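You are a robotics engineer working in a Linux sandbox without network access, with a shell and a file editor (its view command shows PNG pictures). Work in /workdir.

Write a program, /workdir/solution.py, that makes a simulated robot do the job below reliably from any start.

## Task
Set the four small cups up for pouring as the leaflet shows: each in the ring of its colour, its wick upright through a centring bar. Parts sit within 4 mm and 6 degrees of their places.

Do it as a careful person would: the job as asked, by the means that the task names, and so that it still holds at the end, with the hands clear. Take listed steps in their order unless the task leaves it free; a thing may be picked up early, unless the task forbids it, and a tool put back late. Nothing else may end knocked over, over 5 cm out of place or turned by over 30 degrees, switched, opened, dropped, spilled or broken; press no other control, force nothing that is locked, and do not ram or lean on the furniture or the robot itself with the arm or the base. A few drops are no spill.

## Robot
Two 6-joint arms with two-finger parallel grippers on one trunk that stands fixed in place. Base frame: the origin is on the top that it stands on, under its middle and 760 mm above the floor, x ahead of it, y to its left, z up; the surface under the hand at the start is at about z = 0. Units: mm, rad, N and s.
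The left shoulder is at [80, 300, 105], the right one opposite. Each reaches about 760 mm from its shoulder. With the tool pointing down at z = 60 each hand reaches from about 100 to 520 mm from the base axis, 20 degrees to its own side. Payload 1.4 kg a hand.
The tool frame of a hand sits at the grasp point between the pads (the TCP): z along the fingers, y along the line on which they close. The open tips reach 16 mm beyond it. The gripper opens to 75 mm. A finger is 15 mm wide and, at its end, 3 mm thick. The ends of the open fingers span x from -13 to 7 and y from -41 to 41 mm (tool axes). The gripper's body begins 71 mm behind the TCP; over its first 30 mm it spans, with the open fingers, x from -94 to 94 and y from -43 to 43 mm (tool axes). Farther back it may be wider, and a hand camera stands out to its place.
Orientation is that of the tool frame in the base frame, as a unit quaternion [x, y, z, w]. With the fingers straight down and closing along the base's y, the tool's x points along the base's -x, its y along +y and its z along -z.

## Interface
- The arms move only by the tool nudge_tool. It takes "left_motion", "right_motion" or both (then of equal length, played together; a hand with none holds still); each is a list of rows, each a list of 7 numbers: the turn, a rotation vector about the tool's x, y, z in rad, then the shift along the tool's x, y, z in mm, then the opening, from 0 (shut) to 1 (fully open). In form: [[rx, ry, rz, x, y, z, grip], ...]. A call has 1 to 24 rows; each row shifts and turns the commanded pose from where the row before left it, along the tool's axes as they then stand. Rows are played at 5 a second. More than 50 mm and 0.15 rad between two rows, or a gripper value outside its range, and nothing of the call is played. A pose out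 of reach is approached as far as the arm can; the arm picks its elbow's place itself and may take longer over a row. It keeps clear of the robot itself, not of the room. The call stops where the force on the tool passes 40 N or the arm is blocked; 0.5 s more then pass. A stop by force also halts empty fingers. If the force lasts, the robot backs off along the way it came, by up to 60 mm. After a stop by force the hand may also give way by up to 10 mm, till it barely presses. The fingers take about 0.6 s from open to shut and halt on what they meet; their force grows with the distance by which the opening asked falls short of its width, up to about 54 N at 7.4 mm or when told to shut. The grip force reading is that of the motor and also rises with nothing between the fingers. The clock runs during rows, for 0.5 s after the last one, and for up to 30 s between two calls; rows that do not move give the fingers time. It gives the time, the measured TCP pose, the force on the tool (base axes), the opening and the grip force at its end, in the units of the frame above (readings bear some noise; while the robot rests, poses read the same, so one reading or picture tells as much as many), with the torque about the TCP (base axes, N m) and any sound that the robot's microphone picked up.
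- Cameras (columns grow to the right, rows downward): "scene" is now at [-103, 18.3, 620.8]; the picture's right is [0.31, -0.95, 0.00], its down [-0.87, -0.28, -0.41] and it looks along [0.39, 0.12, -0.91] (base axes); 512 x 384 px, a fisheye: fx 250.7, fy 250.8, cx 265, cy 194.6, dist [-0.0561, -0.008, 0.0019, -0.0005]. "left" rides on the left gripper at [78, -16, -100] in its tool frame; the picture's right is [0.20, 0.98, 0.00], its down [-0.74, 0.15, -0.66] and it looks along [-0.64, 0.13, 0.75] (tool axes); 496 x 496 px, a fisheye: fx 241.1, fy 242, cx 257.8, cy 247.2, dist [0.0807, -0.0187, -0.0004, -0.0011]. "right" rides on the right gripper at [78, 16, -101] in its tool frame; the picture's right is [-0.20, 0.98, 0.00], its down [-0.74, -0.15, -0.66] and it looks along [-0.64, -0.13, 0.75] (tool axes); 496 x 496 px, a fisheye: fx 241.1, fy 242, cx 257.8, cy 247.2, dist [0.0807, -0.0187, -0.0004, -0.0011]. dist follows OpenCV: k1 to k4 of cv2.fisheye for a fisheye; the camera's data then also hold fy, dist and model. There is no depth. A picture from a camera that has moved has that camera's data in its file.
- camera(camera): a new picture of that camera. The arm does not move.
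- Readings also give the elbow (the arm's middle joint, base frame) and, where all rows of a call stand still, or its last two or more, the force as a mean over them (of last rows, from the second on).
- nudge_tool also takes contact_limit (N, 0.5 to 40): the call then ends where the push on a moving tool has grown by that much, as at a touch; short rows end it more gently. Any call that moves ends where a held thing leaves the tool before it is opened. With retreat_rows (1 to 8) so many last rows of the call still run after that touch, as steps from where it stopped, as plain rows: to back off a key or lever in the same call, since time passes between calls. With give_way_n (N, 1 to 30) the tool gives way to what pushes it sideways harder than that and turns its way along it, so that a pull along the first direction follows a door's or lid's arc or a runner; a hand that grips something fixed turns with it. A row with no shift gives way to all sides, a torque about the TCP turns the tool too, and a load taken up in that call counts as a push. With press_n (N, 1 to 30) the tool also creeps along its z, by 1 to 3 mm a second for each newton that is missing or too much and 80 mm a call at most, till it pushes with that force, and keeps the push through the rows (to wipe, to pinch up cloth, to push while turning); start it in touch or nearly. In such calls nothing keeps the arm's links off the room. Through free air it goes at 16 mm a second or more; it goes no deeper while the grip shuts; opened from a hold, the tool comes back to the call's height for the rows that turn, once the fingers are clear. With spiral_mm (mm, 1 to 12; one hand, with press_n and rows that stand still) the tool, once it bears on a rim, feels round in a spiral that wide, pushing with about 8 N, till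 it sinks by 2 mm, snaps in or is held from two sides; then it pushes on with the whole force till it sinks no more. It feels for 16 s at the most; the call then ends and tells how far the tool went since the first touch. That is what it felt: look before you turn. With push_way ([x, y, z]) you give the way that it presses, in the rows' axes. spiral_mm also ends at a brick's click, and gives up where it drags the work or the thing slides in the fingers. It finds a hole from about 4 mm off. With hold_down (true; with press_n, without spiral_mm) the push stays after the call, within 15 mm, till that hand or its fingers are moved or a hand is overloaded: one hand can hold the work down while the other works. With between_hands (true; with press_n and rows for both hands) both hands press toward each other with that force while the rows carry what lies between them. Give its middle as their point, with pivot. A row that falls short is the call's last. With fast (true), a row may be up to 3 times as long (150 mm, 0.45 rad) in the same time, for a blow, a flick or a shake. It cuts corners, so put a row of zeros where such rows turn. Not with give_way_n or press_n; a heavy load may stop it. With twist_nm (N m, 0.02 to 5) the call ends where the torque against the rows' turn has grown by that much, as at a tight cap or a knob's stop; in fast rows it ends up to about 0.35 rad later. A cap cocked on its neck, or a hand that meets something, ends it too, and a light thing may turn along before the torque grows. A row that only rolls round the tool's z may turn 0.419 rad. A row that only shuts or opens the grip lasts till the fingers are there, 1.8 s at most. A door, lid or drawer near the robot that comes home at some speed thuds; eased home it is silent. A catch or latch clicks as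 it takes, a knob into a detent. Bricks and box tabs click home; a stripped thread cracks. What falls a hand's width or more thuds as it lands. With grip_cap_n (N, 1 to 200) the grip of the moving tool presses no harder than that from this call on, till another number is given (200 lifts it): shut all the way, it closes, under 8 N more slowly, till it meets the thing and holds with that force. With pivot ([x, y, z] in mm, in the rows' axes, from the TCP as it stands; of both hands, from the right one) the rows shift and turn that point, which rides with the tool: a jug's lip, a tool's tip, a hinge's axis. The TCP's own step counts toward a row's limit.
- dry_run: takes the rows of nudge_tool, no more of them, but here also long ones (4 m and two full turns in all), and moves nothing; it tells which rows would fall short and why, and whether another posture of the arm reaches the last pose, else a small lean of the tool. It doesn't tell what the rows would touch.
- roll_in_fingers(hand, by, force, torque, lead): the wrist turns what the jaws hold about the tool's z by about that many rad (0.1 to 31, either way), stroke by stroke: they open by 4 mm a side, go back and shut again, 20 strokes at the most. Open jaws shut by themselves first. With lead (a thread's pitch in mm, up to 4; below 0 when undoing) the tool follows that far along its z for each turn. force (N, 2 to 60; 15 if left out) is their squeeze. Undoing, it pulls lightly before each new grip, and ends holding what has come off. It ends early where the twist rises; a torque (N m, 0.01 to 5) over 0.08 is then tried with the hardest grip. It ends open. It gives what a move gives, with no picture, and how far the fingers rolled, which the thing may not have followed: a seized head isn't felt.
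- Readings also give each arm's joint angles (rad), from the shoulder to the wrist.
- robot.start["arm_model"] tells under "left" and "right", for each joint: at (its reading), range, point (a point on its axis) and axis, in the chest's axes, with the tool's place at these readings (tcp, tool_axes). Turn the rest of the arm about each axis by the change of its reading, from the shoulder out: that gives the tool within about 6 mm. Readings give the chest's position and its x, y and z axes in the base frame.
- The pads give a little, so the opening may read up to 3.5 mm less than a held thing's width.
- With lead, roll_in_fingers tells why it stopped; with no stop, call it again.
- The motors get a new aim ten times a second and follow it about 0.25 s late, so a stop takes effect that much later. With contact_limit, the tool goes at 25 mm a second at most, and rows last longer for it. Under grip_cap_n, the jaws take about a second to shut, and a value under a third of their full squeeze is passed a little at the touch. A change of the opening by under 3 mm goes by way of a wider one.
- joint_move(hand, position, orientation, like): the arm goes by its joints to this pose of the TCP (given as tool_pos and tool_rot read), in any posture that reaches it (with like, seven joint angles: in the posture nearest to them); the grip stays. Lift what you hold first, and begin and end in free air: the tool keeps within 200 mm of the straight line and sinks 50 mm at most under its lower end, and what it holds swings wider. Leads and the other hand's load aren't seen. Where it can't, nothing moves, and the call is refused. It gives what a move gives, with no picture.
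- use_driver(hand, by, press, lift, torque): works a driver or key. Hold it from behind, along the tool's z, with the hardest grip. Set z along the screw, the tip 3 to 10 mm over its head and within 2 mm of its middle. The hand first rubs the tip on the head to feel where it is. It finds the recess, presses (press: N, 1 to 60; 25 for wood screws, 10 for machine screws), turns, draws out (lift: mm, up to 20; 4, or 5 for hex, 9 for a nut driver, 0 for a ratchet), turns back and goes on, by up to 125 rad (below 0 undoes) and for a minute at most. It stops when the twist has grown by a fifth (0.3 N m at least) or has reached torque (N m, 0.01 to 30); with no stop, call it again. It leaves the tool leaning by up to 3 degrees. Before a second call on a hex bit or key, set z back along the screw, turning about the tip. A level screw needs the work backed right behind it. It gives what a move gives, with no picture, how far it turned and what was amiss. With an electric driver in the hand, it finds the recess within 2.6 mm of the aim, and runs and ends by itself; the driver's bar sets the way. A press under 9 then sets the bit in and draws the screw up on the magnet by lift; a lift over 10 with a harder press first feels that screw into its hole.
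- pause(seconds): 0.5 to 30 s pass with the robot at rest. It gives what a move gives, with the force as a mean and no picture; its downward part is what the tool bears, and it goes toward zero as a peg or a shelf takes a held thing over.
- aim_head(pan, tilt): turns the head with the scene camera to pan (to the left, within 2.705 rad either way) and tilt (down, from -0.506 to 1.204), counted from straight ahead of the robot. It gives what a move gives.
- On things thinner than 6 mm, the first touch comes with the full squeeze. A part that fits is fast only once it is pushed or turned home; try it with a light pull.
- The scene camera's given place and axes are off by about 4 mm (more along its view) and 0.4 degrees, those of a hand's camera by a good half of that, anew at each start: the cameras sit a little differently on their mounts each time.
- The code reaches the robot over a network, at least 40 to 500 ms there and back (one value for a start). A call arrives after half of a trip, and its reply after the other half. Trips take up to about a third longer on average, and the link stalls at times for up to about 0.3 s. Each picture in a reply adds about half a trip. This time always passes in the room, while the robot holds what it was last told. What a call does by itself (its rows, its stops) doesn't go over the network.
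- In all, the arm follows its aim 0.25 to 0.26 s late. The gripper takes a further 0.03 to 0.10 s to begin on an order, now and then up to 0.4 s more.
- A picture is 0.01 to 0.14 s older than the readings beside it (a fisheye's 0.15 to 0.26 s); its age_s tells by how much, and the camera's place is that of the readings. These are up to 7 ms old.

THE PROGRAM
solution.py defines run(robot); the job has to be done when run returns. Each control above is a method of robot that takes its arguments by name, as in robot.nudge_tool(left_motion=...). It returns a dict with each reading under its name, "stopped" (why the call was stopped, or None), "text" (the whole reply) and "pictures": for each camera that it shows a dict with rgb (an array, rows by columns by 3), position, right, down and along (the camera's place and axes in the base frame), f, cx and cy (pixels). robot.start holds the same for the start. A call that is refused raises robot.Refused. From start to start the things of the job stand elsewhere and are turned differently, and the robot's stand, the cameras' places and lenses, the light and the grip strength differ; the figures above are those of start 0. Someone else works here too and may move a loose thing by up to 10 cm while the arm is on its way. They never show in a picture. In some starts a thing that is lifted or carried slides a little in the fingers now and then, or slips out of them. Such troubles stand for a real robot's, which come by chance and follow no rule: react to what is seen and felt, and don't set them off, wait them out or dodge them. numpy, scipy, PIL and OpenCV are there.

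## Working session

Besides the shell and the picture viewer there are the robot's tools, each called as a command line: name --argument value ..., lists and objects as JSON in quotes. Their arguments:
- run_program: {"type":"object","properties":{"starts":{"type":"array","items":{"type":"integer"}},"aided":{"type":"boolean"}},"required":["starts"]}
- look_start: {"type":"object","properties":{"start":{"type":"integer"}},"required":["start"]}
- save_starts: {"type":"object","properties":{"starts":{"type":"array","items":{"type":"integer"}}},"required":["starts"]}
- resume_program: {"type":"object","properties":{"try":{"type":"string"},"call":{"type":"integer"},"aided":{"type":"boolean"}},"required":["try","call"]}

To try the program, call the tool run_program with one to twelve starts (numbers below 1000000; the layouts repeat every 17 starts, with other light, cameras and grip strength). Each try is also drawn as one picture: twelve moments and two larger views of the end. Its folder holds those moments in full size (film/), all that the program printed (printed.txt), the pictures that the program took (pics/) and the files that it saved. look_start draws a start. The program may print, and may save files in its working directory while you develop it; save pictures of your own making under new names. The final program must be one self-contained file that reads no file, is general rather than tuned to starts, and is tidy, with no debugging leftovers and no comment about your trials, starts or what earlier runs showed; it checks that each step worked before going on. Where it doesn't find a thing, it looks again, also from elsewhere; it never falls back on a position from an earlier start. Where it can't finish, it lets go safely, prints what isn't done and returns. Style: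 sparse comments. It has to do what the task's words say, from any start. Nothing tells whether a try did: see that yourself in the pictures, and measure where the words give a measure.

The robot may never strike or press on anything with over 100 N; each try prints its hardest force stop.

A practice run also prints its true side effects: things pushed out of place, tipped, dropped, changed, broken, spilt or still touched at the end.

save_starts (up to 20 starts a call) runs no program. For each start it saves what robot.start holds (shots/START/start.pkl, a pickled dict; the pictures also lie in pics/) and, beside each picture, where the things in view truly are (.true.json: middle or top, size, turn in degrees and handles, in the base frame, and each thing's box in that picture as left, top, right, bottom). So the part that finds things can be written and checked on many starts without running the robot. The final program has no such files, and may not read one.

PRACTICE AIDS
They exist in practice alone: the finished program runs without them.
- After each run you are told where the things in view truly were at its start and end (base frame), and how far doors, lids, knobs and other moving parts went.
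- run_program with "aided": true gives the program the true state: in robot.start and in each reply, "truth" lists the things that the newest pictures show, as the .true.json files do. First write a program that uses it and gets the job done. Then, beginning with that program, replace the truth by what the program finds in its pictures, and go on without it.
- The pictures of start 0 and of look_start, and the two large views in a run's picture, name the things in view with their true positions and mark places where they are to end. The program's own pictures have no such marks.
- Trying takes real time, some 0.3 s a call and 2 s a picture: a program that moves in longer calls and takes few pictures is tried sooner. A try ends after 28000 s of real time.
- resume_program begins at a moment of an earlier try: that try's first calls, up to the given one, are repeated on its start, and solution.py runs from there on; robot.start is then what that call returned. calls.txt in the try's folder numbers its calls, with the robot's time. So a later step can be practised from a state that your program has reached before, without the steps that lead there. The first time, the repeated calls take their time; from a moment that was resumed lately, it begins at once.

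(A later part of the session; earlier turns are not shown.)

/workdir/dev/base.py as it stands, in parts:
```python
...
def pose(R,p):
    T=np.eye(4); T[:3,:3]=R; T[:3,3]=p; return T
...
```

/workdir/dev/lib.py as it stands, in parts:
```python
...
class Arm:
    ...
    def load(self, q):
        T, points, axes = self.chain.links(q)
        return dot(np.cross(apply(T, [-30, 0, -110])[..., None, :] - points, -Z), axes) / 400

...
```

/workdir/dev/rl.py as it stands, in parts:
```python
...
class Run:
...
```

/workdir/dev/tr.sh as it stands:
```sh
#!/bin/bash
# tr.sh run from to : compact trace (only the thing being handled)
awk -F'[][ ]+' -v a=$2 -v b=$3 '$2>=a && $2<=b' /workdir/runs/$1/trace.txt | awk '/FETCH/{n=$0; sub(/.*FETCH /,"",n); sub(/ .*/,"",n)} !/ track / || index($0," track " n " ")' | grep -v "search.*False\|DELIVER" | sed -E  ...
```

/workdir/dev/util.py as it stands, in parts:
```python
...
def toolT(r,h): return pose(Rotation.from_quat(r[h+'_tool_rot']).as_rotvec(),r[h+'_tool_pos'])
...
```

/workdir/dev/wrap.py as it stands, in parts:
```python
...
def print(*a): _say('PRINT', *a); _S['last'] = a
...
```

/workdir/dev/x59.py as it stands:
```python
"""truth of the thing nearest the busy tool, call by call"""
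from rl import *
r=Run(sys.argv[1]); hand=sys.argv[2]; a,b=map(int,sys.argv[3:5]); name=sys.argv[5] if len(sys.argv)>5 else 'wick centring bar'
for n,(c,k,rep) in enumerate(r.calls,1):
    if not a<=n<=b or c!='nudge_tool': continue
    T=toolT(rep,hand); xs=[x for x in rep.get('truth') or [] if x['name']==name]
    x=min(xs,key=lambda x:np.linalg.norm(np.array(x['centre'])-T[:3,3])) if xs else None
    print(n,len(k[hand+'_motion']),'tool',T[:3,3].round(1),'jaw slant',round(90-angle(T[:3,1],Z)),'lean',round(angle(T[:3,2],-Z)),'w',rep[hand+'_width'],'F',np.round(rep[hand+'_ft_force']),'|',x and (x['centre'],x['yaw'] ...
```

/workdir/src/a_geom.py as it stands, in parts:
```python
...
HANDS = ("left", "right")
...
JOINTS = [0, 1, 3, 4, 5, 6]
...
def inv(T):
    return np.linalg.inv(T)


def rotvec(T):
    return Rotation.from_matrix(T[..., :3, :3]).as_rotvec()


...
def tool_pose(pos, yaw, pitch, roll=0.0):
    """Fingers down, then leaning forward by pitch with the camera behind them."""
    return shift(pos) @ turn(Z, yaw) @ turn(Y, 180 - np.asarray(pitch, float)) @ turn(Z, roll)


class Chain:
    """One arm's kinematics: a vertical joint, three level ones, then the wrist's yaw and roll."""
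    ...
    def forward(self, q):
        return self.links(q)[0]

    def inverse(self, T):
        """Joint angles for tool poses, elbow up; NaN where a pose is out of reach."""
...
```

```bash
cd /workdir/dev; cat > x74.py <<'EOF'
from rl import *
np.set_printoptions(precision=1, suppress=True, linewidth=220)
for d in sorted(glob.glob('../runs/021_*')):
  r=Run(d[8:])
  for hand in HANDS:
    ch=Chain(r.start,hand); q0=np.array(r.start[hand+'_joint angles'])[JOINTS]
    T0=ch.forward(q0); Tr=toolT(r.start,hand)
    M=[m for m in r.L['moves'] if m[1]==hand and m[5] is not None]
    stops=[i+1 for i,c in enumerate(r.calls) if (c[0]=='joint_move' and c[1]['hand']==hand) or (c[2].get('stopped') and hand+'_motion' in c[1])]
    M=[m for m in M if m[0]<min(stops+[1e9])]
    if len(M)<25: continue
    C=np.array([m[2] for m in M]); R=np.array([m[3] for m in M]); TC=ch.forward(C)
    band=np.array([11,33,28,30,20,20.])/1000
    def res(x): 
        D=T0@pose(x[:3]/1000,x[3:])@inv(T0)
        return np.nan_to_num((ch.inverse(D@TC)-R)/band).ravel()
    x=least_squares(lambda x: np.r_[res(x)**2, x*0.01],np.zeros(6)).x
    dif=np.array([np.linalg.norm((ch.forward(m[3])-toolT(r.calls[m[0]-1][2],hand))[:3,3]) for m in M])
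    print(d[8:],hand,len(M),'stops',stops[:3],'start',Tr[:3,3],rotvec(inv(Tr)@tool_pose([0,0,0],0,0))*1000,'fit',x,'\n      p97 before',np.percentile(abs(res(np.zeros(6)).reshape(-1,6))*band*1000,97,axis=0),'after',np.percentile(abs(res(x).reshape(-1,6))*band*1000,97,axis=0),'fk diff',dif.max().round(1))
EOF
python x74.py
```

```text
021_start187 left 135 stops [] start [399.8 292.8 115.7] [-18.   4.   4.] fit [-1.3  3.2  1.1  0.3  0.1  1.5] 
      p97 before [13.7 30.  31.6 35.2 22.1 20.6] after [13.1 30.4 26.4 36.1 23.1 20.8] fk diff 0.9
021_start187 right 172 stops [] start [ 399.5 -292.4  122.7] [22. -8. -6.] fit [ 6.9  2.2 -4.3 -0.4 -0.7  1.2] 
      p97 before [12.5 52.1 66.4 51.3 26.5 19.9] after [11.3 46.  38.1 35.1 25.8 19.8] fk diff 1.1
021_start188 left 70 stops [] start [399.9 292.4 116. ] [-16.   4.   8.] fit [-5.6  3.2 -0.8  0.8 -0.2  0.7] 
      p97 before [18.5 42.1 38.7 35.8 23.  29.1] after [12.9 37.4 39.2 36.  19.6 24.1] fk diff 0.8
021_start188 right 166 stops [] start [ 401.3 -292.9  122.6] [16.  0. -6.] fit [ 2.8  7.3 -1.   0.4  0.5  1.2] 
      p97 before [16.8 39.  28.3 50.5 21.2 21.4] after [14.5 34.9 30.9 45.4 21.2 20.1] fk diff 1.3
021_start189 left 99 stops [] start [400.6 292.6 115.4] [-20.   6.   8.] fit [-3.   3.3 -0.8  0.8 -0.1  1.6] 
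      p97 before [13.7 42.2 33.3 36.1 26.9 22.5] after [11.3 42.6 29.5 36.6 24.4 20.3] fk diff 0.8
021_start189 right 137 stops [] start [ 400.1 -292.9  122. ] [18. -6. -4.] fit [ 2.8 -0.3 -1.7 -0.1  0.1 -0.1] 
      p97 before [12.4 39.7 34.4 32.5 24.5 19.1] after [10.8 39.9 31.1 32.7 24.9 19. ] fk diff 1.1
021_start191 left 79 stops [] start [400.  292.8 118.1] [-18.   4.  10.] fit [19.9 -2.9  4.5  0.5  0.2 -1. ] 
      p97 before [12.2 48.9 53.3 58.8 66.4 65.2] after [16.4 65.8 32.9 50.  49.6 50.5] fk diff 1.2
021_start191 right 172 stops [413, 431] start [ 187.4 -629.9  115.9] [  6.  -6. -20.] fit [ 1.4  1.1 -4.8 -2.  -1.  -2.4] 
      p97 before [17.5 49.  38.9 65.9 23.8 24.2] after [15.5 49.1 37.1 57.  24.3 23.8] fk diff 1.0
021_start192 left 114 stops [] start [400.2 292.6 109.8] [-18.   2.   8.] fit [-0.6  3.3 -3.2 -0.9 -0.2  0.2] 
      p97 before [14.4 49.2 37.4 44.7 22.6 23.9] after [10.7 38.8 30.6 39.2 21.5 19.4] fk diff 0.8
021_start192 right 152 stops [] start [ 400.5 -292.6  122.4] [22. -4. -8.] fit [ 2.6  1.1  0.   0.4 -0.6 -0. ] 
      p97 before [12.7 40.1 39.3 46.2 23.3 22.7] after [13.2 40.5 35.  46.1 23.2 23. ] fk diff 0.9
021_start194 left 34 stops [] start [399.  291.9 116.7] [-20.   2.  10.] fit [-1.5  0.5 -0.3  0.2  0.6  1.7] 
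      p97 before [12.3 40.2 40.8 43.7 24.7 23.7] after [11.9 40.6 29.3 34.9 24.1 23.9] fk diff 1.1
021_start194 right 193 stops [] start [ 186.5 -629.1  117.1] [  6. -10. -24.] fit [-1.3  3.9 -2.1 -0.6  0.4  0.3] 
      p97 before [11.4 40.  24.  38.3 22.5 23.2] after [10.4 38.9 25.6 35.9 20.7 23. ] fk diff 1.0
021_start196 left 31 stops [] start [397.6 292.1 115.6] [-20.  -6.   6.] fit [-2.3  4.   2.4 -0.1 -0.3  1.1] 
      p97 before [13.  33.7 27.6 33.2 26.3 19.5] after [12.1 32.4 26.7 30.3 27.9 21.4] fk diff 0.8
021_start196 right 206 stops [] start [ 187.4 -629.5  116.2] [  6.  -6. -20.] fit [ 3.   3.3 -0.1 -0.4 -0.7 -1.4] 
      p97 before [14.6 38.3 33.1 36.3 23.3 20. ] after [12.8 36.3 31.7 32.4 22.5 19.4] fk diff 1.0
021_start197 left 143 stops [] start [398.9 291.8 115.6] [-22.  -0.   6.] fit [-0.7  6.8  1.3  0.6 -0.   1.6] 
      p97 before [13.2 36.2 28.7 29.6 26.6 19.2] after [12.  34.6 29.9 28.  25.3 20.9] fk diff 1.0
021_start197 right 139 stops [] start [ 398.7 -293.5  122.6] [ 16. -10.  -6.] fit [ 5.2  5.4  1.   0.5 -1.3  0.9] 
      p97 before [12.4 43.8 39.7 29.3 22.4 19.2] after [10.2 43.3 34.3 26.9 21.6 19.7] fk diff 1.2
021_start202 left 58 stops [] start [397.9 292.3 114.7] [-18.  -4.   8.] fit [ 3.1  8.3 -4.2  1.4  1.2  3.4] 
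      p97 before [17.6 40.9 39.6 32.7 50.9 21.7] after [16.  41.6 31.7 37.8 42.8 23.1] fk diff 1.1
021_start202 right 194 stops [] start [ 398.5 -292.7  122.2] [ 22. -12.   2.] fit [ 4.1  3.8 -1.4  0.2  0.5 -0. ] 
      p97 before [12.6 35.6 28.6 34.6 26.5 19.6] after [10.6 31.3 29.8 30.  25.8 18.7] fk diff 1.1
021_start203 left 83 stops [175] start [400.8 292.9 118.3] [-18.   6.   8.] fit [-1.1  1.   1.  -1.1  0.1  1.1] 
      p97 before [15.9 33.  30.  43.5 25.4 27.7] after [14.2 31.5 26.6 46.2 24.7 26.8] fk diff 0.8
021_start203 right 277 stops [] start [ 400.5 -292.4  124.8] [20.  6. -6.] fit [ 17.1  -4.3 -11.3  -0.1  -3.2   1.1] 
      p97 before [21.4 46.8 91.  57.  32.6 42.4] after [12.4 32.4 38.9 55.9 25.6 20.7] fk diff 1.0
```

```bash
cd /workdir/dev; cat > x75.py <<'EOF'
from rl import *
np.set_printoptions(precision=1, suppress=True, linewidth=220)
for name,hand in zip(sys.argv[1::2],sys.argv[2::2]):
    r=Run(name)
    ch=Chain(r.start,hand); q0=np.array(r.start[hand+'_joint angles'])[JOINTS]
    T0=ch.forward(q0)
    MM=[m for m in r.L['moves'] if m[1]==hand and m[5] is not None]
    print(name,hand)
    for i in range(0,len(MM),14):
        M=MM[i:i+14]
        C=np.array([m[2] for m in M]); R=np.array([m[3] for m in M]); TC=ch.forward(C)
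        band=np.array([11,33,28,30,20,20.])/1000
        def res(x): 
            D=T0@pose(x[:3]/1000,x[3:])@inv(T0)
            return np.nan_to_num((ch.inverse(D@TC)-R)/band).ravel()
        x=least_squares(lambda x: np.r_[res(x)**2, x*0.1],np.zeros(6)).x
        print('  ',M[0][0],M[-1][0],x,'max',(abs(C-R).max(0)*1000).round(),'at',TC[:,:3,3].mean(0).round())
EOF
python x75.py 021_start203 right 021_start191 left 021_start187 right; python - <<'EOF'
import pickle
L=pickle.load(open('/workdir/runs/021_start203/log.pkl','rb'))
for i in (0,1,2,3,229): print(L['calls'][i][0], L['calls'][i][2]['text'][:900],'\n')
EOF
```

```text
021_start203 right
   4 209 [ 5.9  2.5 -3.3  0.6 -0.8  0.4] max [17. 37. 37. 40. 25. 28.] at [ 185. -217.  184.]
   211 225 [ 11.8  -1.6 -12.8   0.2  -3.    3.4] max [28. 18. 27. 47. 26. 52.] at [ 219. -344.  109.]
   226 245 [  7.6  -9.1 -10.6   0.8  -3.2   1.4] max [21. 52. 99. 58. 29. 40.] at [181. -29. 155.]
   247 263 [ 17.9  -7.  -14.1   2.   -5.1  -5.7] max [ 17.  48.  81. 104.  32.  33.] at [200. -88. 145.]
   264 282 [ 18.6  -9.4 -14.3  -2.6  -2.7   1.1] max [17. 20. 38. 51. 31. 46.] at [ 228. -234.  111.]
   283 300 [15.7 -8.8 -8.5 -0.4 -3.9 -0.2] max [17. 33. 68. 49. 29. 35.] at [ 207. -124.  136.]
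   301 320 [ 21.3   0.9 -11.1   2.2  -5.   -2.5] max [17. 47. 86. 57. 35. 24.] at [187.  12. 127.]
   322 340 [ 19.   -8.  -10.7  -1.   -3.1   2.1] max [16. 46. 89. 58. 35. 21.] at [163.   9. 138.]
   341 358 [ 12.2 -12.2  -9.6  -1.1  -1.6   2.8] max [19. 49. 83. 52. 34. 16.] at [172.  17. 148.]
   359 379 [  9.7  -9.2 -14.   -0.   -1.6  -2.3] max [16. 45. 83. 56. 31. 34.] at [ 220. -111.  115.]
   380 397 [ 11.5 -12.8 -12.2  -1.2  -2.6   1.3] max [19. 47. 97. 57. 31. 34.] at [268. -97. 142.]
   398 414 [ 22.3   1.  -10.    2.8  -5.2  -0. ] max [ 16.  46. 121.  76.  29.  18.] at [268.  42. 147.]
   415 436 [ 13.7  -1.3 -11.5   0.8  -2.3   2.5] max [14. 48. 96. 65. 34. 27.] at [ 325. -241.  120.]
   438 458 [ 13.2  -9.7 -10.   -0.   -2.8   1.5] max [16. 32. 66. 46. 31. 20.] at [210. -92. 155.]
   460 478 [ 18.9  -3.1 -12.4  -0.7  -2.9   3.3] max [15. 36. 61. 45. 32. 26.] at [ 360. -242.  137.]
   479 495 [  5.5 -15.5 -10.2  -1.4  -1.5  -0.3] max [17. 50. 73. 53. 31. 21.] at [285. -54. 152.]
   496 518 [21.5 -1.1 -9.8 -0.9 -3.2  4.1] max [20. 25. 79. 56. 34. 32.] at [ 256. -115.  143.]
   574 597 [15.7 -3.5 -9.6 -1.  -2.9  3. ] max [17. 46. 83. 60. 29. 28.] at [293.  -4. 188.]
   599 626 [12.4 -1.6 -8.1  0.4 -3.1  4.9] max [13. 42. 81. 54. 35. 29.] at [262. -15. 185.]
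   629 646 [ 19.6  -1.6 -10.2  -0.5  -3.    4.3] max [16. 41. 83. 56. 31. 28.] at [251. -68. 200.]
021_start191 left
   2 55 [-4.9  3.3  3.   0.6  1.3  1.9] max [13. 50. 69. 46. 25. 25.] at [261. 125. 171.]
   56 74 [ 34.2 -11.8   3.7  -0.3   0.9  -6.5] max [10. 41. 42. 65. 72. 68.] at [313.  27.  69.]
   75 128 [4.7 1.2 2.4 1.6 1.2 0. ] max [ 9. 45. 47. 39. 26. 24.] at [300. -62. 103.]
   129 148 [-5.3  6.  -2.5  2.3  2.2  0.6] max [10. 52. 57. 39. 20. 22.] at [304. -72.  91.]
   150 261 [-0.7  2.1 -2.4  0.6  2.9 -0. ] max [12. 36. 32. 37. 22. 28.] at [159.  -6. 136.]
   271 551 [-2.4  5.1  2.9  2.8  0.8  0.4] max [19. 53. 60. 42. 23. 30.] at [169.  90. 193.]
021_start187 right
   4 176 [10.4  5.5 -2.3 -0.2 -0.6  2.3] max [13. 24. 36. 31. 31. 23.] at [ 198. -141.  177.]
   177 194 [ 5.8 -3.4 -3.6 -1.2 -0.7  0. ] max [13. 52. 78. 48. 22. 20.] at [219.  37. 144.]
   195 219 [14.6  0.2 -1.7  0.  -1.2  0.4] max [10. 33. 39. 34. 26. 20.] at [197.  58. 145.]
   248 268 [ 3.3 -0.2 -2.9  0.5 -0.7  1.7] max [10. 58. 73. 56. 25. 19.] at [287. -18. 143.]
   269 288 [-3.3 -3.4  0.1  1.5  0.   0.6] max [12. 64. 57. 63. 24. 12.] at [311. 107. 151.]
   290 313 [ 4.3  5.3 -7.9 -0.  -0.8  1.7] max [13. 50. 69. 44. 29. 18.] at [332. -87. 129.]
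   314 334 [12.7  7.4 -0.1  2.2 -2.  -0. ] max [13. 65. 98. 59. 28. 20.] at [325.   6. 144.]
   336 359 [ 3.8  5.8 -4.5  0.7  0.2  3.2] max [11. 41. 57. 36. 25. 16.] at [297. -69. 142.]
   361 381 [13.2  6.9 -3.   0.4 -1.9  2.3] max [ 8. 43. 63. 39. 29. 21.] at [290.  40. 162.]
   384 466 [ 6.3  1.  -3.5 -0.4 -1.4  0.3] max [12. 35. 42. 28. 22. 18.] at [203. -76. 102.]
   467 486 [ 3.  -2.9 -6.2 -2.5 -0.8 -0.2] max [ 8. 39. 51. 35. 22. 19.] at [335. -51.  82.]
   488 506 [ 5.9  4.  -2.1  0.8 -2.1  0.9] max [ 7. 36. 46. 29. 25. 16.] at [318.  38. 113.]
   510 517 [ 7.3  7.  -4.  -0.9 -3.1  1.9] max [24. 46. 65. 39. 27. 26.] at [200. -86. 183.]
nudge_tool time_s: 5.4
left_tool_pos: [75.0, 546.9, 215.2]
left_tool_rot: [-0.667, 0.725, 0.12, 0.122]
left_ft_force: [0.7, 3.2, 2.9]
left_torque: [-0.06, -0.05, 0.06]
left_width: 75.0
left_gripper_force: 0.1
left_joint angles: [-1.503, -0.18, 0.0, 1.62, 1.358, 1.578, -0.016]
left_elbow: [58.5, 269.4, 365.3]
right_tool_pos: [400.6, -292.1, 124.8]
right_tool_rot: [0.003, 1.0, 0.011, 0.004]
right_ft_force: [1.1, 0.2, -0.2]
right_torque: [-0.02, 0.02, -0.01]
right_width: 74.9
right_gripper_force: 0.2
right_joint angles: [0.01, 0.436, 0.0, 1.29, 1.408, 1.55, 0.016]
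right_elbow: [191.5, -297.6, 344.4]
left joints allow a turn about the tool's z of: [2.094, -2.269]
chest position: [-0.0, 0.0, 105.1]
chest axes: [[1.0, 0.0, 0.0], [0.0, 1.0, 0.0], [0.0, 0.0, 1.0]]
head pan, tilt: [-0.086, 0.794] 

nudge_tool time_s: 6.2
left_tool_pos: [75.1, 547.8, 215.3]
left_tool_rot: [-0.666, 0.726, 0.121, 0.123]
left_ft_force: [0.8, 2.7, 2.9]
left_mean force: [0.89, 2.41, 2.83]
left_torque: [-0.1, 0.0, 0.06]
left_width: 75.0
left_gripper_force: 0.1
left_joint angles: [-1.503, -0.18, 0.0, 1.62, 1.354, 1.578, -0.017]
left_elbow: [58.5, 269.4, 365.3]
right_tool_pos: [400.6, -292.1, 124.8]
right_tool_rot: [0.003, 1.0, 0.011, 0.004]
right_ft_force: [0.3, -0.4, 0.8]
right_mean force: [-0.44, 0.08, -0.01]
right_torque: [-0.01, -0.01, -0.01]
right_width: 74.9
right_gripper_force: 0.1
right_joint angles: [0.01, 0.436, 0.0, 1.29, 1.408, 1.55, 0.016]
right_elbow: [191.5, -297.6, 344.4]
left joints allow a turn about the tool's z of: [2.094, -2.269]
chest position: [-0.0, 0.0, 105.1]
chest axes: [[1.0, 0.0, 0.0], [0.0, 1.0, 0.0], [0.0, 0.0, 1.0]]
head pan, tilt: [-0.086, 0.794] 

nudge_tool time_s: 11.7
left_tool_pos: [74.9, 547.6, 215.1]
left_tool_rot: [-0.666, 0.726, 0.121, 0.123]
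left_ft_force: [1.5, 2.4, 3.3]
left_torque: [-0.07, -0.01, 0.06]
left_width: 75.0
left_gripper_force: 0.1
left_joint angles: [-1.503, -0.182, 0.0, 1.621, 1.354, 1.578, -0.017]
left_elbow: [59.8, 272.2, 364.9]
right_tool_pos: [78.6, -549.7, 214.6]
right_tool_rot: [0.663, 0.729, -0.116, 0.124]
right_ft_force: [1.3, -2.9, 2.9]
right_torque: [0.11, -0.12, -0.03]
right_width: 74.9
right_gripper_force: 0.1
right_joint angles: [-1.494, -0.168, 0.0, 1.611, 1.356, 1.569, -0.019]
right_elbow: [58.8, -276.2, 364.9]
right joints allow a turn about the tool's z of: [2.269, -2.094]
chest position: [-0.0, 0.0, 105.1]
chest axes: [[1.0, 0.0, 0.0], [0.0, 1.0, 0.0], [0.0, 0.0, 1.0]]
head pan, tilt: [-0.086, 0.794] 

nudge_tool time_s: 12.4
left_tool_pos: [74.9, 547.6, 215.0]
left_tool_rot: [-0.666, 0.726, 0.121, 0.123]
left_ft_force: [0.4, 1.7, 1.9]
left_mean force: [1.17, 2.57, 2.74]
left_torque: [-0.13, -0.01, 0.03]
left_width: 75.0
left_gripper_force: 0.0
left_joint angles: [-1.504, -0.182, 0.0, 1.621, 1.354, 1.578, -0.017]
left_elbow: [59.8, 272.2, 364.9]
right_tool_pos: [78.5, -550.3, 214.8]
right_tool_rot: [0.662, 0.729, -0.117, 0.126]
right_ft_force: [0.7, -2.8, 3.9]
right_mean force: [0.81, -3.0, 3.81]
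right_torque: [0.1, -0.05, -0.01]
right_width: 74.9
right_gripper_force: 0.1
right_joint angles: [-1.494, -0.169, 0.0, 1.613, 1.353, 1.569, -0.021]
right_elbow: [58.8, -276.2, 364.9]
right joints allow a turn about the tool's z of: [2.269, -2.094]
chest position: [-0.0, 0.0, 105.1]
chest axes: [[1.0, 0.0, 0.0], [0.0, 1.0, 0.0], [0.0, 0.0, 1.0]]
head pan, tilt: [-0.086, 0.794] 

nudge_tool time_s: 655.6
left_tool_pos: [83.5, 547.5, 226.1]
left_tool_rot: [0.702, -0.685, -0.133, -0.142]
left_ft_force: [-0.1, 0.0, -1.0]
left_torque: [0.08, -0.04, -0.06]
left_width: 75.1
left_gripper_force: 0.0
left_joint angles: [-1.477, -0.202, 0.0, 1.6, 1.354, 1.6, 0.113]
left_elbow: [57.4, 269.5, 365.4]
right_tool_pos: [160.4, 15.6, 202.9]
right_tool_rot: [-0.591, 0.796, 0.074, 0.108]
right_ft_force: [-1.3, -4.3, -4.7]
right_torque: [0.07, -0.07, -0.04]
right_width: 2.0
right_gripper_force: 15.9
right_joint angles: [1.269, 0.202, 0.0, 1.274, 1.403, 1.578, -0.01]
right_elbow: [81.2, -228.4, 365.6]
right joints allow a turn about the tool's z of: [2.094, -2.094]
chest position: [-0.0, 0.0, 105.1]
chest axes: [[1.0, 0.0, 0.0], [0.0, 1.0, 0.0], [0.0, 0.0, 1.0]]
head pan, tilt: [0.0, 0.998]
hardest press of base, trunk or arm so far: 43 N
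stops so far: 1 
```

```bash
cd /workdir/dev; cat > x76.py <<'EOF'
from rl import *
np.set_printoptions(precision=0, suppress=True, linewidth=220)
name,hand,a,b=sys.argv[1],sys.argv[2],int(sys.argv[3]),int(sys.argv[4])
r=Run(name)
ch=Chain(r.start,hand); q0=np.array(r.start[hand+'_joint angles'])[JOINTS]; T0=ch.forward(q0)
x=np.array(eval(sys.argv[5])); D=T0@pose(x[:3]/1000,x[3:])@inv(T0)
for m in r.L['moves']:
    if m[1]!=hand or not a<=m[0]<=b: continue
    rep=r.calls[m[0]-1][2]
    print(m[0],ch.forward(m[3])[:3,3],'c-r',(m[2]-m[3])*1000,'with D',(ch.inverse(D@ch.forward(m[2]))-m[3])*1000,'F',np.array(rep[hand+'_ft_force']), 'q',m[3]*1000)
import collections
print(collections.Counter(re.sub(r'[-\d.]+','#',l) for c in r.calls for l in c[2].get('text','').split('\n') if ':' not in l or not l.startswith(('left_','right_','chest','head','time'))).most_common(30))
EOF
sed -i '1a import re' x76.py; python x76.py 021_start203 right 0 228 '[17,-4,-11,0,-3,1]'
```

```text
4 [  79. -550.  215.] c-r [ -6. -22.  23. -29.  15.  -3.] with D [ -0. -17.  14. -42.  11.  -7.] F [ 1. -3.  4.] q [-1494.  -169.  1613.  1353.  1569.   -21.]
24 [173. -73. 213.] c-r [  6. -13.  18. -30.  16.   9.] with D [ 16. -25.  45. -32.  26.   2.] F [2. 1. 4.] q [1077. -316. 1770. 1182. 1588.  239.]
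26 [ 253. -151.  179.] c-r [ -6.  11.  23.  21. -25. -19.] with D [ -9.  11.  31.  28.  -7. -42.] F [-0.  2.  2.] q [ 168.  -98. 1874. 1326.  698. -480.]
28 [140. -78. 176.] c-r [  3. -12.  27. -33.  25.  13.] with D [ 17. -27.  47. -23.  31.  12.] F [1. 2. 3.] q [1487. -679. 2244. 1031. 2189. 1758.]
31 [ 183. -137.  177.] c-r [ -9.  -4. -22.  23. -21. -13.] with D [-13. -15.  -8.  37. -16. -35.] F [-1.  1. -3.] q [  798.  -740.  2199.  1093.  1176. -1251.]
33 [219.   7. 144.] c-r [  4.  21. -29.  25.  21.  18.] with D [13.  6. 22.  2. 32. 15.] F [-2. -5. -3.] q [1126.  380. 1286. 1391. 1564. -290.]
35 [155. -18. 189.] c-r [  3. -22.  21. -22.  19.  12.] with D [ 16. -33.  55. -28.  25.  13.] F [0. 4. 3.] q [1442.  -99. 1707. 1361. 2169. 1819.]
38 [221. -64. 161.] c-r [ -9. -19.  16. -23. -23. -16.] with D [ -3. -29.  44. -28. -11. -24.] F [1. 3. 3.] q [  930.  -105.  1777.  1319.  1243. -1721.]
40 [ 251. -381.  171.] c-r [-10.  -8.  16. -25. -24.   8.] with D [-16.  -3.  13. -28. -19. -16.] F [ 1. -1.  1.] q [ -688.  -454.  2030.  1300.   977. -1279.]
42 [ 283. -294.  154.] c-r [  3.  13.  11. -24. -23.  13.] with D [ -4.  17.  10. -19. -13. -15.] F [ 0. -1.  3.] q [-323. -370. 2072. 1180.  890. -972.]
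44 [  80. -552.  219.] c-r [-17.  10. -11.  15.  14.   8.] with D [-11.  15. -21.   3.  10.   4.] F [ 1.  3. -3.] q [-1475.  -164.  1593.  1360.  1590.   -12.]
149 [274. 129. 192.] c-r [ -3.  37. -37. -26. -17. -16.] with D [  7.  22.  12. -45. -10. -25.] F [-2. -4. -2.] q [1072.  333. 1293.  803. 1403. -244.]
152 [  76. -553.  217.] c-r [ -1. -14.  15.  24.  16.  14.] with D [ 5. -9.  6. 11. 12. 10.] F [ 1. -2.  2.] q [-1494.  -169.  1607.  1346.  1585.   -21.]
209 [ 219. -356.  169.] c-r [14. -2. -0. 40. 15. 28.] with D [ 8. -6.  5. 27. 27.  9.] F [ 2. -2.  2.] q [-344. -380. 1936. 1405. 1649.  314.]
211 [ 224. -356.  120.] c-r [ 17.  18.   8. -12.  14.  39.] with D [  7.  17.  12. -26.  26.  16.] F [-1. -1.  2.] q [-316. -380. 2136. 1218. 1670.  332.]
213 [ 220. -354.  119.] c-r [28. -4.  5. 39. 16. 52.] with D [17. -6. 10. 24. 28. 28.] F [ 3. -2.  2.] q [-307. -407. 2154. 1218. 1677.  337.]
214 [ 221. -353.  119.] c-r [ 23.  17. -26.  43.  12.  44.] with D [ 13.  15. -21.  29.  24.  22.] F [-0. -0. -2.] q [-300. -405. 2152. 1218. 1681.  347.]
215 [ 220. -352.  119.] c-r [ 22.  11. -27.  43. -23.  43.] with D [ 12.   9. -22.  29. -11.  20.] F [-1. -1. -2.] q [-298. -405. 2152. 1223. 1676.  349.]
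216 [ 219. -350.  119.] c-r [ 20.  11. -27.  38. -24.  40.] with D [ 10.   9. -23.  25. -12.  17.] F [-3. -0. -3.] q [-295. -405. 2152. 1229. 1674.  353.]
217 [ 225. -352.  120.] c-r [ 22.  11. -26.  -2. -20.  42.] with D [ 12.   9. -22. -15.  -9.  19.] F [-1.  1. -2.] q [-297. -405. 2150. 1206. 1669.  351.]
218 [ 220. -352.  120.] c-r [ 18.  11. -15.  43.  10.  39.] with D [  8.   9. -10.  28.  22.  16.] F [-1. -0. -1.] q [-293. -405. 2150. 1223. 1682.  354.]
219 [ 220. -350.  120.] c-r [ 18.  11. -14.  38. -22.  39.] with D [ 8.  9. -9. 25. -9. 16.] F [-2.  0. -2.] q [-293. -405. 2150. 1229. 1672.  354.]
220 [ 220. -354.   89.] c-r [  2.  14.   7.  -4. -16.   8.] with D [-11.  15.  10. -19.  -5. -18.] F [1. 0. 3.] q [-305. -403. 2272. 1098. 1676.  332.]
221 [ 221. -352.   89.] c-r [ 23.  -6.   5.  45. -24.  42.] with D [ 10.  -6.   8.  31. -13.  16.] F [ 2. -2.  2.] q [-302. -405. 2272. 1100. 1674.  347.]
222 [ 220. -352.   89.] c-r [ 23.  -4.   3.  47. -24.  42.] with D [ 10.  -4.   6.  32. -12.  16.] F [ 3. -1.  2.] q [-302. -408. 2274. 1101. 1672.  347.]
223 [ 220. -352.   89.] c-r [ 23.  13. -27.  43. -25.  42.] with D [ 11.  13. -23.  29. -13.  17.] F [-2. -0. -1.] q [-302. -403. 2272. 1105. 1672.  347.]
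224 [ 220. -351.   89.] c-r [ 21.  -8. -16.  25. -26.  40.] with D [  9.  -8. -12.  11. -15.  15.] F [-0. -1. -1.] q [-300. -403. 2272. 1105. 1672.  349.]
225 [ 220. -351.   89.] c-r [ 21. -10. -16.  25. -24.  40.] with D [  9. -10. -12.  11. -13.  15.] F [ 1. -1. -0.] q [-300. -403. 2272. 1105. 1669.  349.]
226 [ 219. -352.   89.] c-r [ 21. -10. -16.  25.  11.  40.] with D [  9. -10. -12.  10.  22.  15.] F [ 1. -1. -0.] q [-300. -405. 2272. 1105. 1677.  349.]
228 [ 218. -352.  118.] c-r [ 18.  19. -38.  47.   8.  30.] with D [  8.  18. -34.  33.  20.   7.] F [-2.  0. -3.] q [-302. -408. 2161. 1222. 1676.  349.]
[('hardest press of base, trunk or arm so far: # N', 340), ('stops so far: #', 340), ("right joints allow a turn about the tool's z of: [#, #]", 304), ('taken', 184), ("left joints allow a turn about the tool's z of: [#, #]", 157), ('the left forearm leant on something, up to # N', 4), ('stopped in row # (left hand): the arm was blocked (forearm on something outside); the commanded pose is now the measured one', 1), ('heard: crack', 1)]
```

```bash
cd /workdir/dev; cat > x77.py <<'EOF'
import sys, pickle, glob, re, numpy as np
for d in sorted(glob.glob('../runs/'+sys.argv[1])):
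    L = pickle.load(open(d+'/log.pkl','rb'))
    for n,c in enumerate(L['calls'],1):
        for l in c[2].get('text','').split('\n'):
            if l.strip() and not re.match(r'(left_|right_|chest|head|time|taken|hardest|stops so|left joints|right joints|truth|\s|\{|\[)',l):
                h='left' if 'left_motion' in c[1] else 'right'
                print(d[8:],n,l[:150],c[2].get(h+'_tool_pos'),c[2].get(h+'_elbow'))
EOF
python x77.py '02[01]*' | cut -c1-260; ./tr.sh 021_start203 100 180 170
```

```text
020_start172 80 heard: crack [205.4, 433.5, 48.8] [22.8, 257.0, 355.3]
020_start186 451 stopped in row 5 (right hand): the held thing left the tool; the commanded pose is now the measured one [191.4, -50.5, 125.1] [85.6, -228.9, 362.3]
020_start186 483 left hand out of reach, approached as far as the arm can: row 14 (row 14: the arm can't take that pose from this posture; short by 5.0 mm and 0.017 ra [250.9, -168.4, 163.6] [148.6, 85.0, 260.7]
020_start186 586 stopped in row 14 (right hand): the force on the tool passed its limit at 40 N (the readings are from after the stop); the commanded pose is now the m [570.8, -204.3, 190.7] [280.6, -282.3, 278.8]
021_start191 413 stopped in row 1 (right hand): the force on the tool passed its limit at 40 N (the readings are from after the stop); the commanded pose is now the me [324.3, -555.2, 20.9] [150.1, -362.9, 355.1]
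021_start191 431 stopped in row 6 (right hand): the held thing left the tool; the commanded pose is now the measured one [504.6, -507.1, 51.7] [234.4, -376.4, 308.3]
021_start203 174 the left forearm leant on something, up to 29 N [254.7, 196.5, 82.1] [76.8, 237.5, 365.4]
021_start203 175 the left forearm leant on something, up to 43 N [257.2, 192.0, 86.0] [77.4, 242.0, 364.8]
021_start203 175 stopped in row 8 (left hand): the arm was blocked (forearm on something outside); the commanded pose is now the measured one [257.2, 192.0, 86.0] [77.4, 242.0, 364.8]
021_start203 176 the left forearm leant on something, up to 15 N [260.0, 186.4, 95.9] [74.6, 243.5, 366.4]
021_start203 177 the left forearm leant on something, up to 8 N [241.5, 208.0, 121.2] [66.8, 273.6, 368.0]
021_start203 495 heard: crack [288.9, -53.8, 86.5] [142.0, -211.1, 349.7]
[100 270] level -1.1 sup 0.89 seen 0.26
[102 272] level -1.0 sup 0.89 seen 0.31
[102 272] approached left c5.9 [131.2 164.5 26.2] lean 8 j6 85 j7 37 m0.19
[103 273] aimed [0.7 0.2 -0.9]
[104 276] aimed [-0.4 -1. -0.3]
[105 280] grip 0 w 47.8 f 1.8
[107 283] feel sup 0.61 0.61 w 47.8 seat [-36.9 0.1 -4.9] z [99.9 -1.7 3.4] at [137.2 164.8 85.8] tilt 84 yaw -18 | err [-0.8 1.8 3.8] tt 84
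[109 286] feel sup 0.60 0.59 w 47.8 seat [-36.5 -0.3 -5.8] z [99.9 -1.4 3.9] at [295.2 218. 113.5] tilt 83 yaw -5 | err [-1.8 4. 0.5] tt 82
[109 286] level -3.7 sup 0.87 seen 0.63
[111 288] feel sup 0.61 0.60 w 47.8 seat [-36.4 -0.3 -6. ] z [99.9 -1.4 4.1] at [298.6 219.4 60.6] tilt 83 yaw -2 | err [-2.4 4.4 1.6] tt 82
[111 288] level -3.5 sup 0.87 seen 0.60
[111 288] approached left c5.6 [290.6 219.9 27.1] lean 9 j6 87 j7 13 m0.43
[112 290] aimed [-0.2 0.3 -0.3]
[115 294] aimed [-0.8 -1. -0.2]
[116 296] grip 51 w 74.8 f 0.1
[118 300] grip 75 w 74.9 f 0.1
[119 300] level -3.9 sup 0.85 seen 0.77
[119 300] => ring None in jig [-215.6 143.1 1. ]
[119 300] FETCH orange cup -> orange left c2.4 [279.6 220.5 31. ] lean 39 j6 107 j7 22 m0.32 at [297.8 220.4 31.1] tilt 84 yaw 180 | err [-0.2 5.4 -2.9] tt 84
[121 311] level -2.3 sup 0.79 seen 0.68
[121 311] track orange cup True sup 0.56 seen 1.00 at [298.9 221.3 32.5] tilt 84 yaw -180 | err [0.9 6.3 -1.5] tt 84
[123 313] level -2.9 sup 0.74 seen 0.77
[123 313] track orange cup True sup 0.53 seen 1.00 at [297. 220.3 32.2] tilt 84 yaw -180 | err [-1. 5.3 -1.8] tt 84
[123 313] approached left c2.5 [278.7 220.1 32. ] lean 39 j6 108 j7 24 m0.32
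[124 315] aimed [1.2 0.6 1.1]
[126 320] aimed [-0.4 -0.2 -1.8]
[127 323] grip 0 w 50.4 f 1.4
[129 326] feel sup 0.85 0.85 w 50.4 seat [-40.2 -0.1 32.1] z [70.5 -0.9 -70.9] at [296. 221.3 88.1] tilt 83 yaw -4 | err [0. 5.3 -1.9] tt 83
[131 331] feel sup 0.84 0.83 w 50.4 seat [-40.1 0.1 32.9] z [70.7 -1.2 -70.8] at [263.8 37. 123.3] tilt 3 yaw 40 | err [-0.2 3. -2.7] tt 5
[131 331] jig True sup 0.72 seen 0.56 at [224.7 -16. 27.7] tilt 1 yaw -79 | err [-1.3 2. -0.3] tt 0
[133 333] feel sup 0.86 0.86 w 50.4 seat [-40.9 -0.3 32.1] z [72.2 0.1 -69.2] at [261.7 38.5 72. ] tilt 2 yaw 41 | err [-1.3 2.5 -2. ] tt 1
[133 333] jig True sup 0.72 seen 0.62 at [224.9 -17.1 27.4] tilt 0 yaw -79 | err [-1.1 0.9 -0.6] tt 0
[133 333] approached left c1.7 [258.4 34.5 61.4] lean 46 j6 48 j7 61 m0.29 final=True
[135 336] aimed [-0.2 0. -0.8]
[136 338] aimed [0.1 -0.2 1.8]
[137 340] grip 54 w 74.9 f 0.1
[139 343] grip 75 w 74.9 f 0.1
[140 343] jig True sup 0.70 seen 0.64 at [225.8 -15.9 27.4] tilt 1 yaw -80 | err [-0.2 2.1 -0.6] tt 0
[140 343] track orange cup True sup 0.86 seen 1.00 at [263.9 38.3 39.2] tilt 0 yaw -79 | err [-0.1 2.3 -1.8] tt 0
[140 343] judge orange cup True orange 1 in jig [0.4 0.3 -1.6] sup 0.86 seen 1.00
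[140 343] => ring orange in jig [-46.3 47.3 -19.6]
[140 343] PRINT no way to take the blue cup
[140 343] RECOVER <run_path>.Setback: no way to take the blue cup
[141 368] EXPLORE ['blue cup']
[144 376] level -4.7 sup 0.79 seen 0.98
[144 376] search blue cup True at [141.5 302.1 24.4] tilt 82 yaw 171 | err [2.5 6.1 -0.6] tt 83
[144 376] PRINT no way to take the blue cup
[144 376] RECOVER <run_path>.Setback: no way to take the blue cup
[145 403] EXPLORE ['blue cup']
[150 419] level 3.1 sup 0.71 seen 0.94
[150 419] search blue cup True at [140.4 305.7 21.7] tilt 85 yaw 170 | err [1.4 9.7 -3.3] tt 83
[150 419] FETCH blue cup -> blue left c11.2 [146.7 304. 22.5] lean 38 j6 101 j7 10 m0.05 at [140.4 305.7 21.7] tilt 85 yaw 170 | err [1.4 9.7 -3.3] tt 83
[154 458] level -2.0 sup 0.85 seen 0.48
[154 458] track blue cup True sup 0.70 seen 0.88 at [139. 301.6 23.9] tilt 83 yaw 171 | err [0. 5.6 -1.1] tt 83
[156 460] level -2.9 sup 0.84 seen 0.54
[156 460] track blue cup True sup 0.78 seen 1.00 at [138.9 301.3 24.1] tilt 82 yaw 171 | err [-0.1 5.3 -0.9] tt 83
[156 460] approached left c10.4 [145.1 299.9 24.3] lean 34 j6 101 j7 11 m0.03
[158 464] aimed [0. -0.1 -0.5]
[161 469] aimed [0.4 -1.3 2.4]
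[162 473] grip 0 w 43.9 f 2.6
[164 476] feel sup 0.03 0.03 0.37 0.48 0.41 0.44 0.26 0.14 0.20 0.23 0.22 0.17 0.50 0.24 0.53 0.53 0.56 0.57 0.33 0.26 0.24 0.26 0.36 w 44.2 seat [-15.9 -0.8 -10.5] z [68
[167 485] feel sup 0.23 0.23 0.34 0.44 0.44 0.44 0.43 0.20 0.11 0.07 0.15 0.22 0.21 0.21 0.49 0.47 0.47 0.48 0.48 0.22 0.18 0.13 0.19 w 43.8 seat [-6.5 -0.6 -18.2] z [40.
[167 485] level -0.9 sup 0.82 seen 0.67
[167 485] PRINT the hand finds no way in
[167 485] RECOVER <run_path>.Setback: the hand finds no way in
[169 487] feel sup 0.49 0.49 0.08 0.28 0.47 0.48 0.47 0.39 0.41 0.20 0.12 0.20 0.19 0.24 0.09 0.35 0.56 0.56 0.55 0.57 0.49 0.23 0.21 w 43.8 seat [-6.7 -0.6 -17.9] z [40.
[169 487] PRINT the hand finds no way in
[169 487] RECOVER <run_path>.Setback: the hand finds no way in
[171 491] feel sup 0.47 0.47 0.07 0.24 0.46 0.47 0.48 0.47 0.40 0.16 0.13 0.23 0.23 0.31 0.11 0.34 0.54 0.54 0.53 0.54 0.47 0.26 0.19 w 43.8 seat [-6.7 -0.6 -17.9] z [40.
[171 491] PRINT the hand finds no way in
[171 491] RECOVER <run_path>.Setback: the hand finds no way in
[173 521] feel sup 0.42 0.42 0.07 0.24 0.46 0.47 0.47 0.41 0.40 0.14 0.13 0.13 0.21 0.24 0.12 0.33 0.53 0.52 0.52 0.46 0.46 0.26 0.19 w 43.8 seat [-6.9 -0.6 -17.7] z [40.
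[173 521] PRINT the hand finds no way in
[173 521] RECOVER <run_path>.Setback: the hand finds no way in
[175 530] !! STOPPED stopped in row 8 (left hand): the arm was blocked (forearm on something outside); the commanded pose is now the measured one
[176 532] grip 46 w 74.4 f 0.1
[177 535] EXPLORE ['blue cup']
[180 542] level -2.2 sup 0.71 seen 1.00
[180 542] search blue cup True at [295.9 125.3 32.2] tilt 86 yaw 8 | err [1.9 4.3 -1.8] tt 83
[180 542] FETCH blue cup -> blue left c6.6 [308.7 127.1 33.2] lean 4 j6 93 j7 39 m0.57 at [295.9 125.3 32.2] tilt 86 yaw 8 | err [1.9 4.3 -1.8] tt 83
```

look_start --start 203

```text
time_s: 0.0
left_tool_pos: [400.8, 292.9, 118.3]
left_tool_rot: [-0.004, 1.0, -0.009, 0.003]
left_ft_force: [-0.3, -1.2, 0.5]
left_torque: [-0.02, 0.01, -0.02]
left_width: 75.0
left_gripper_force: 0.1
left_joint angles: [0.01, 0.436, 0.0, 1.318, 1.382, 1.553, 0.019]
left_elbow: [190.6, 300.8, 345.9]
right_tool_pos: [400.5, -292.4, 124.8]
right_tool_rot: [0.003, 1.0, 0.01, 0.003]
right_ft_force: [-0.7, 0.3, -0.5]
right_torque: [0.0, -0.02, -0.01]
right_width: 74.9
right_gripper_force: 0.0
right_joint angles: [0.01, 0.436, 0.0, 1.29, 1.408, 1.55, 0.016]
right_elbow: [191.5, -297.6, 344.4]
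chest position: [-0.0, 0.0, 105.1]
chest axes: [[1.0, 0.0, 0.0], [0.0, 1.0, 0.0], [0.0, 0.0, 1.0]]
head pan, tilt: [-0.086, 0.794]
pictures: runs/022_start203/pics/000_scene.png, runs/022_start203/pics/000_right.png, runs/022_start203/pics/000_left.png
```

View /workdir/runs/022_start203/pics/000_scene.png

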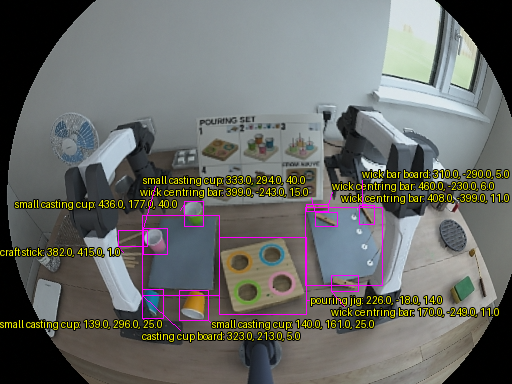

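```bash
cd /workdir/dev; python x59.py 021_start203 left 156 178 'small casting cup'; ls ../runs/021_start203; grep -n "feel" ../runs/021_start203/trace.txt | sed -n '/\[16[0-9] /p;/\[17[0-9] /p' | sed -E 's/sup[ 0-9.]+w/w/'
```

```text
157 6 tool [142.4 283.   80.4] jaw slant 20 lean 32 w 74.9 F [ 3. -1.  0.] | ([139.0, 296.0, 25.0], -94.0, 83)
158 3 tool [140.3 282.4  81.2] jaw slant 19 lean 31 w 74.9 F [ 3.  0. -0.] | ([139.0, 296.0, 25.0], -94.0, 83)
159 13 tool [144.8 296.8  26.6] jaw slant 19 lean 34 w 74.9 F [ 1. -2.  5.] | ([139.0, 296.0, 25.0], -94.0, 83)
160 3 tool [145.  296.8  26.7] jaw slant 19 lean 34 w 74.9 F [ 3. -4.  3.] | ([139.0, 296.0, 25.0], -94.0, 83)
161 3 tool [145.1 296.8  26.6] jaw slant 19 lean 34 w 74.9 F [ 4. -3.  3.] | ([139.0, 296.0, 25.0], -94.0, 83)
162 7 tool [146.9 298.6  23.4] jaw slant 19 lean 34 w 43.9 F [ 3. -1.  1.] | ([140.0, 298.0, 25.0], -93.0, 84)
163 11 tool [160.1 277.   70.3] jaw slant 19 lean 30 w 44.2 F [ 3.  0. -3.] | ([154.0, 278.0, 69.0], -134.0, 121)
165 24 tool [225.7 260.1 110.4] jaw slant 23 lean 40 w 43.8 F [0. 0. 1.] | ([228.0, 268.0, 110.0], 147.0, 121)
166 10 tool [250.7 198.3 113.2] jaw slant 6 lean 54 w 43.8 F [1. 1. 2.] | ([260.0, 203.0, 113.0], 114.0, 105)
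168 6 tool [251.7 200.6 143.8] jaw slant 5 lean 54 w 43.8 F [ 0. -1. -3.] | ([259.0, 204.0, 143.0], 113.0, 104)
170 9 tool [253.6 200.2 171.1] jaw slant 17 lean 59 w 43.8 F [ 0. -3.  0.] | ([261.0, 204.0, 172.0], 122.0, 101)
172 14 tool [252.9 203.9 193.9] jaw slant 37 lean 69 w 43.8 F [0. 0. 2.] | ([259.0, 210.0, 196.0], 129.0, 93)
174 24 tool [254.7 196.5  82.1] jaw slant 41 lean 68 w 43.8 F [ 2.  5. 11.] | ([263.0, 203.0, 87.0], 128.0, 95)
175 8 tool [257.2 192.   86. ] jaw slant 41 lean 69 w 42.2 F [1. 1. 3.] | ([265.0, 198.0, 88.0], 127.0, 94)
176 6 tool [260.  186.4  95.9] jaw slant 43 lean 71 w 74.4 F [1. 1. 9.] | ([294.0, 120.0, 34.0], -55.0, 83)
177 10 tool [241.5 208.  121.2] jaw slant 43 lean 71 w 75.3 F [ 2. -1. -2.] | ([294.0, 121.0, 34.0], -59.0, 83)
178 24 tool [229.1 187.7 174.8] jaw slant 14 lean 33 w 75.3 F [-1.  0. -2.] | ([294.0, 121.0, 34.0], -59.0, 83)
calls.txt
film.png
log.pkl
printed.txt
solution.py
trace.txt
158:[164   476]    feel w 44.2 seat [-15.9  -0.8 -10.5] z [68.8 -0.7 72.6] at [152.6 282.4  61.2] tilt 110 yaw -156 | err [-1.4  4.4 -8.8] true tilt 121 yaw -134.0
159:[167   485]    feel w 43.8 seat [ -6.5  -0.6 -18.2] z [40.3 -2.  91.5] at [262.  206.5 108. ] tilt 103 yaw 48 | err [ 2.   3.5 -5. ] true tilt 105 yaw 113.0
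164:[169   487]    feel w 43.8 seat [ -6.7  -0.6 -17.9] z [40.5 -2.3 91.4] at [262.9 208.7 138. ] tilt 102 yaw 45 | err [ 3.9  4.7 -5. ] true tilt 104 yaw 113.0
168:[171   491]    feel w 43.8 seat [ -6.7  -0.6 -17.9] z [40.5 -2.2 91.4] at [265.5 209.1 166.7] tilt 99 yaw 95 | err [ 4.5  5.1 -5.3] true tilt 101 yaw 122.0
172:[173   521]    feel w 43.8 seat [ -6.9  -0.6 -17.7] z [40.8 -1.7 91.3] at [264.8 213.3 192.5] tilt 91 yaw 129 | err [ 5.8  3.3 -3.5] true tilt 93 yaw 129.0
```

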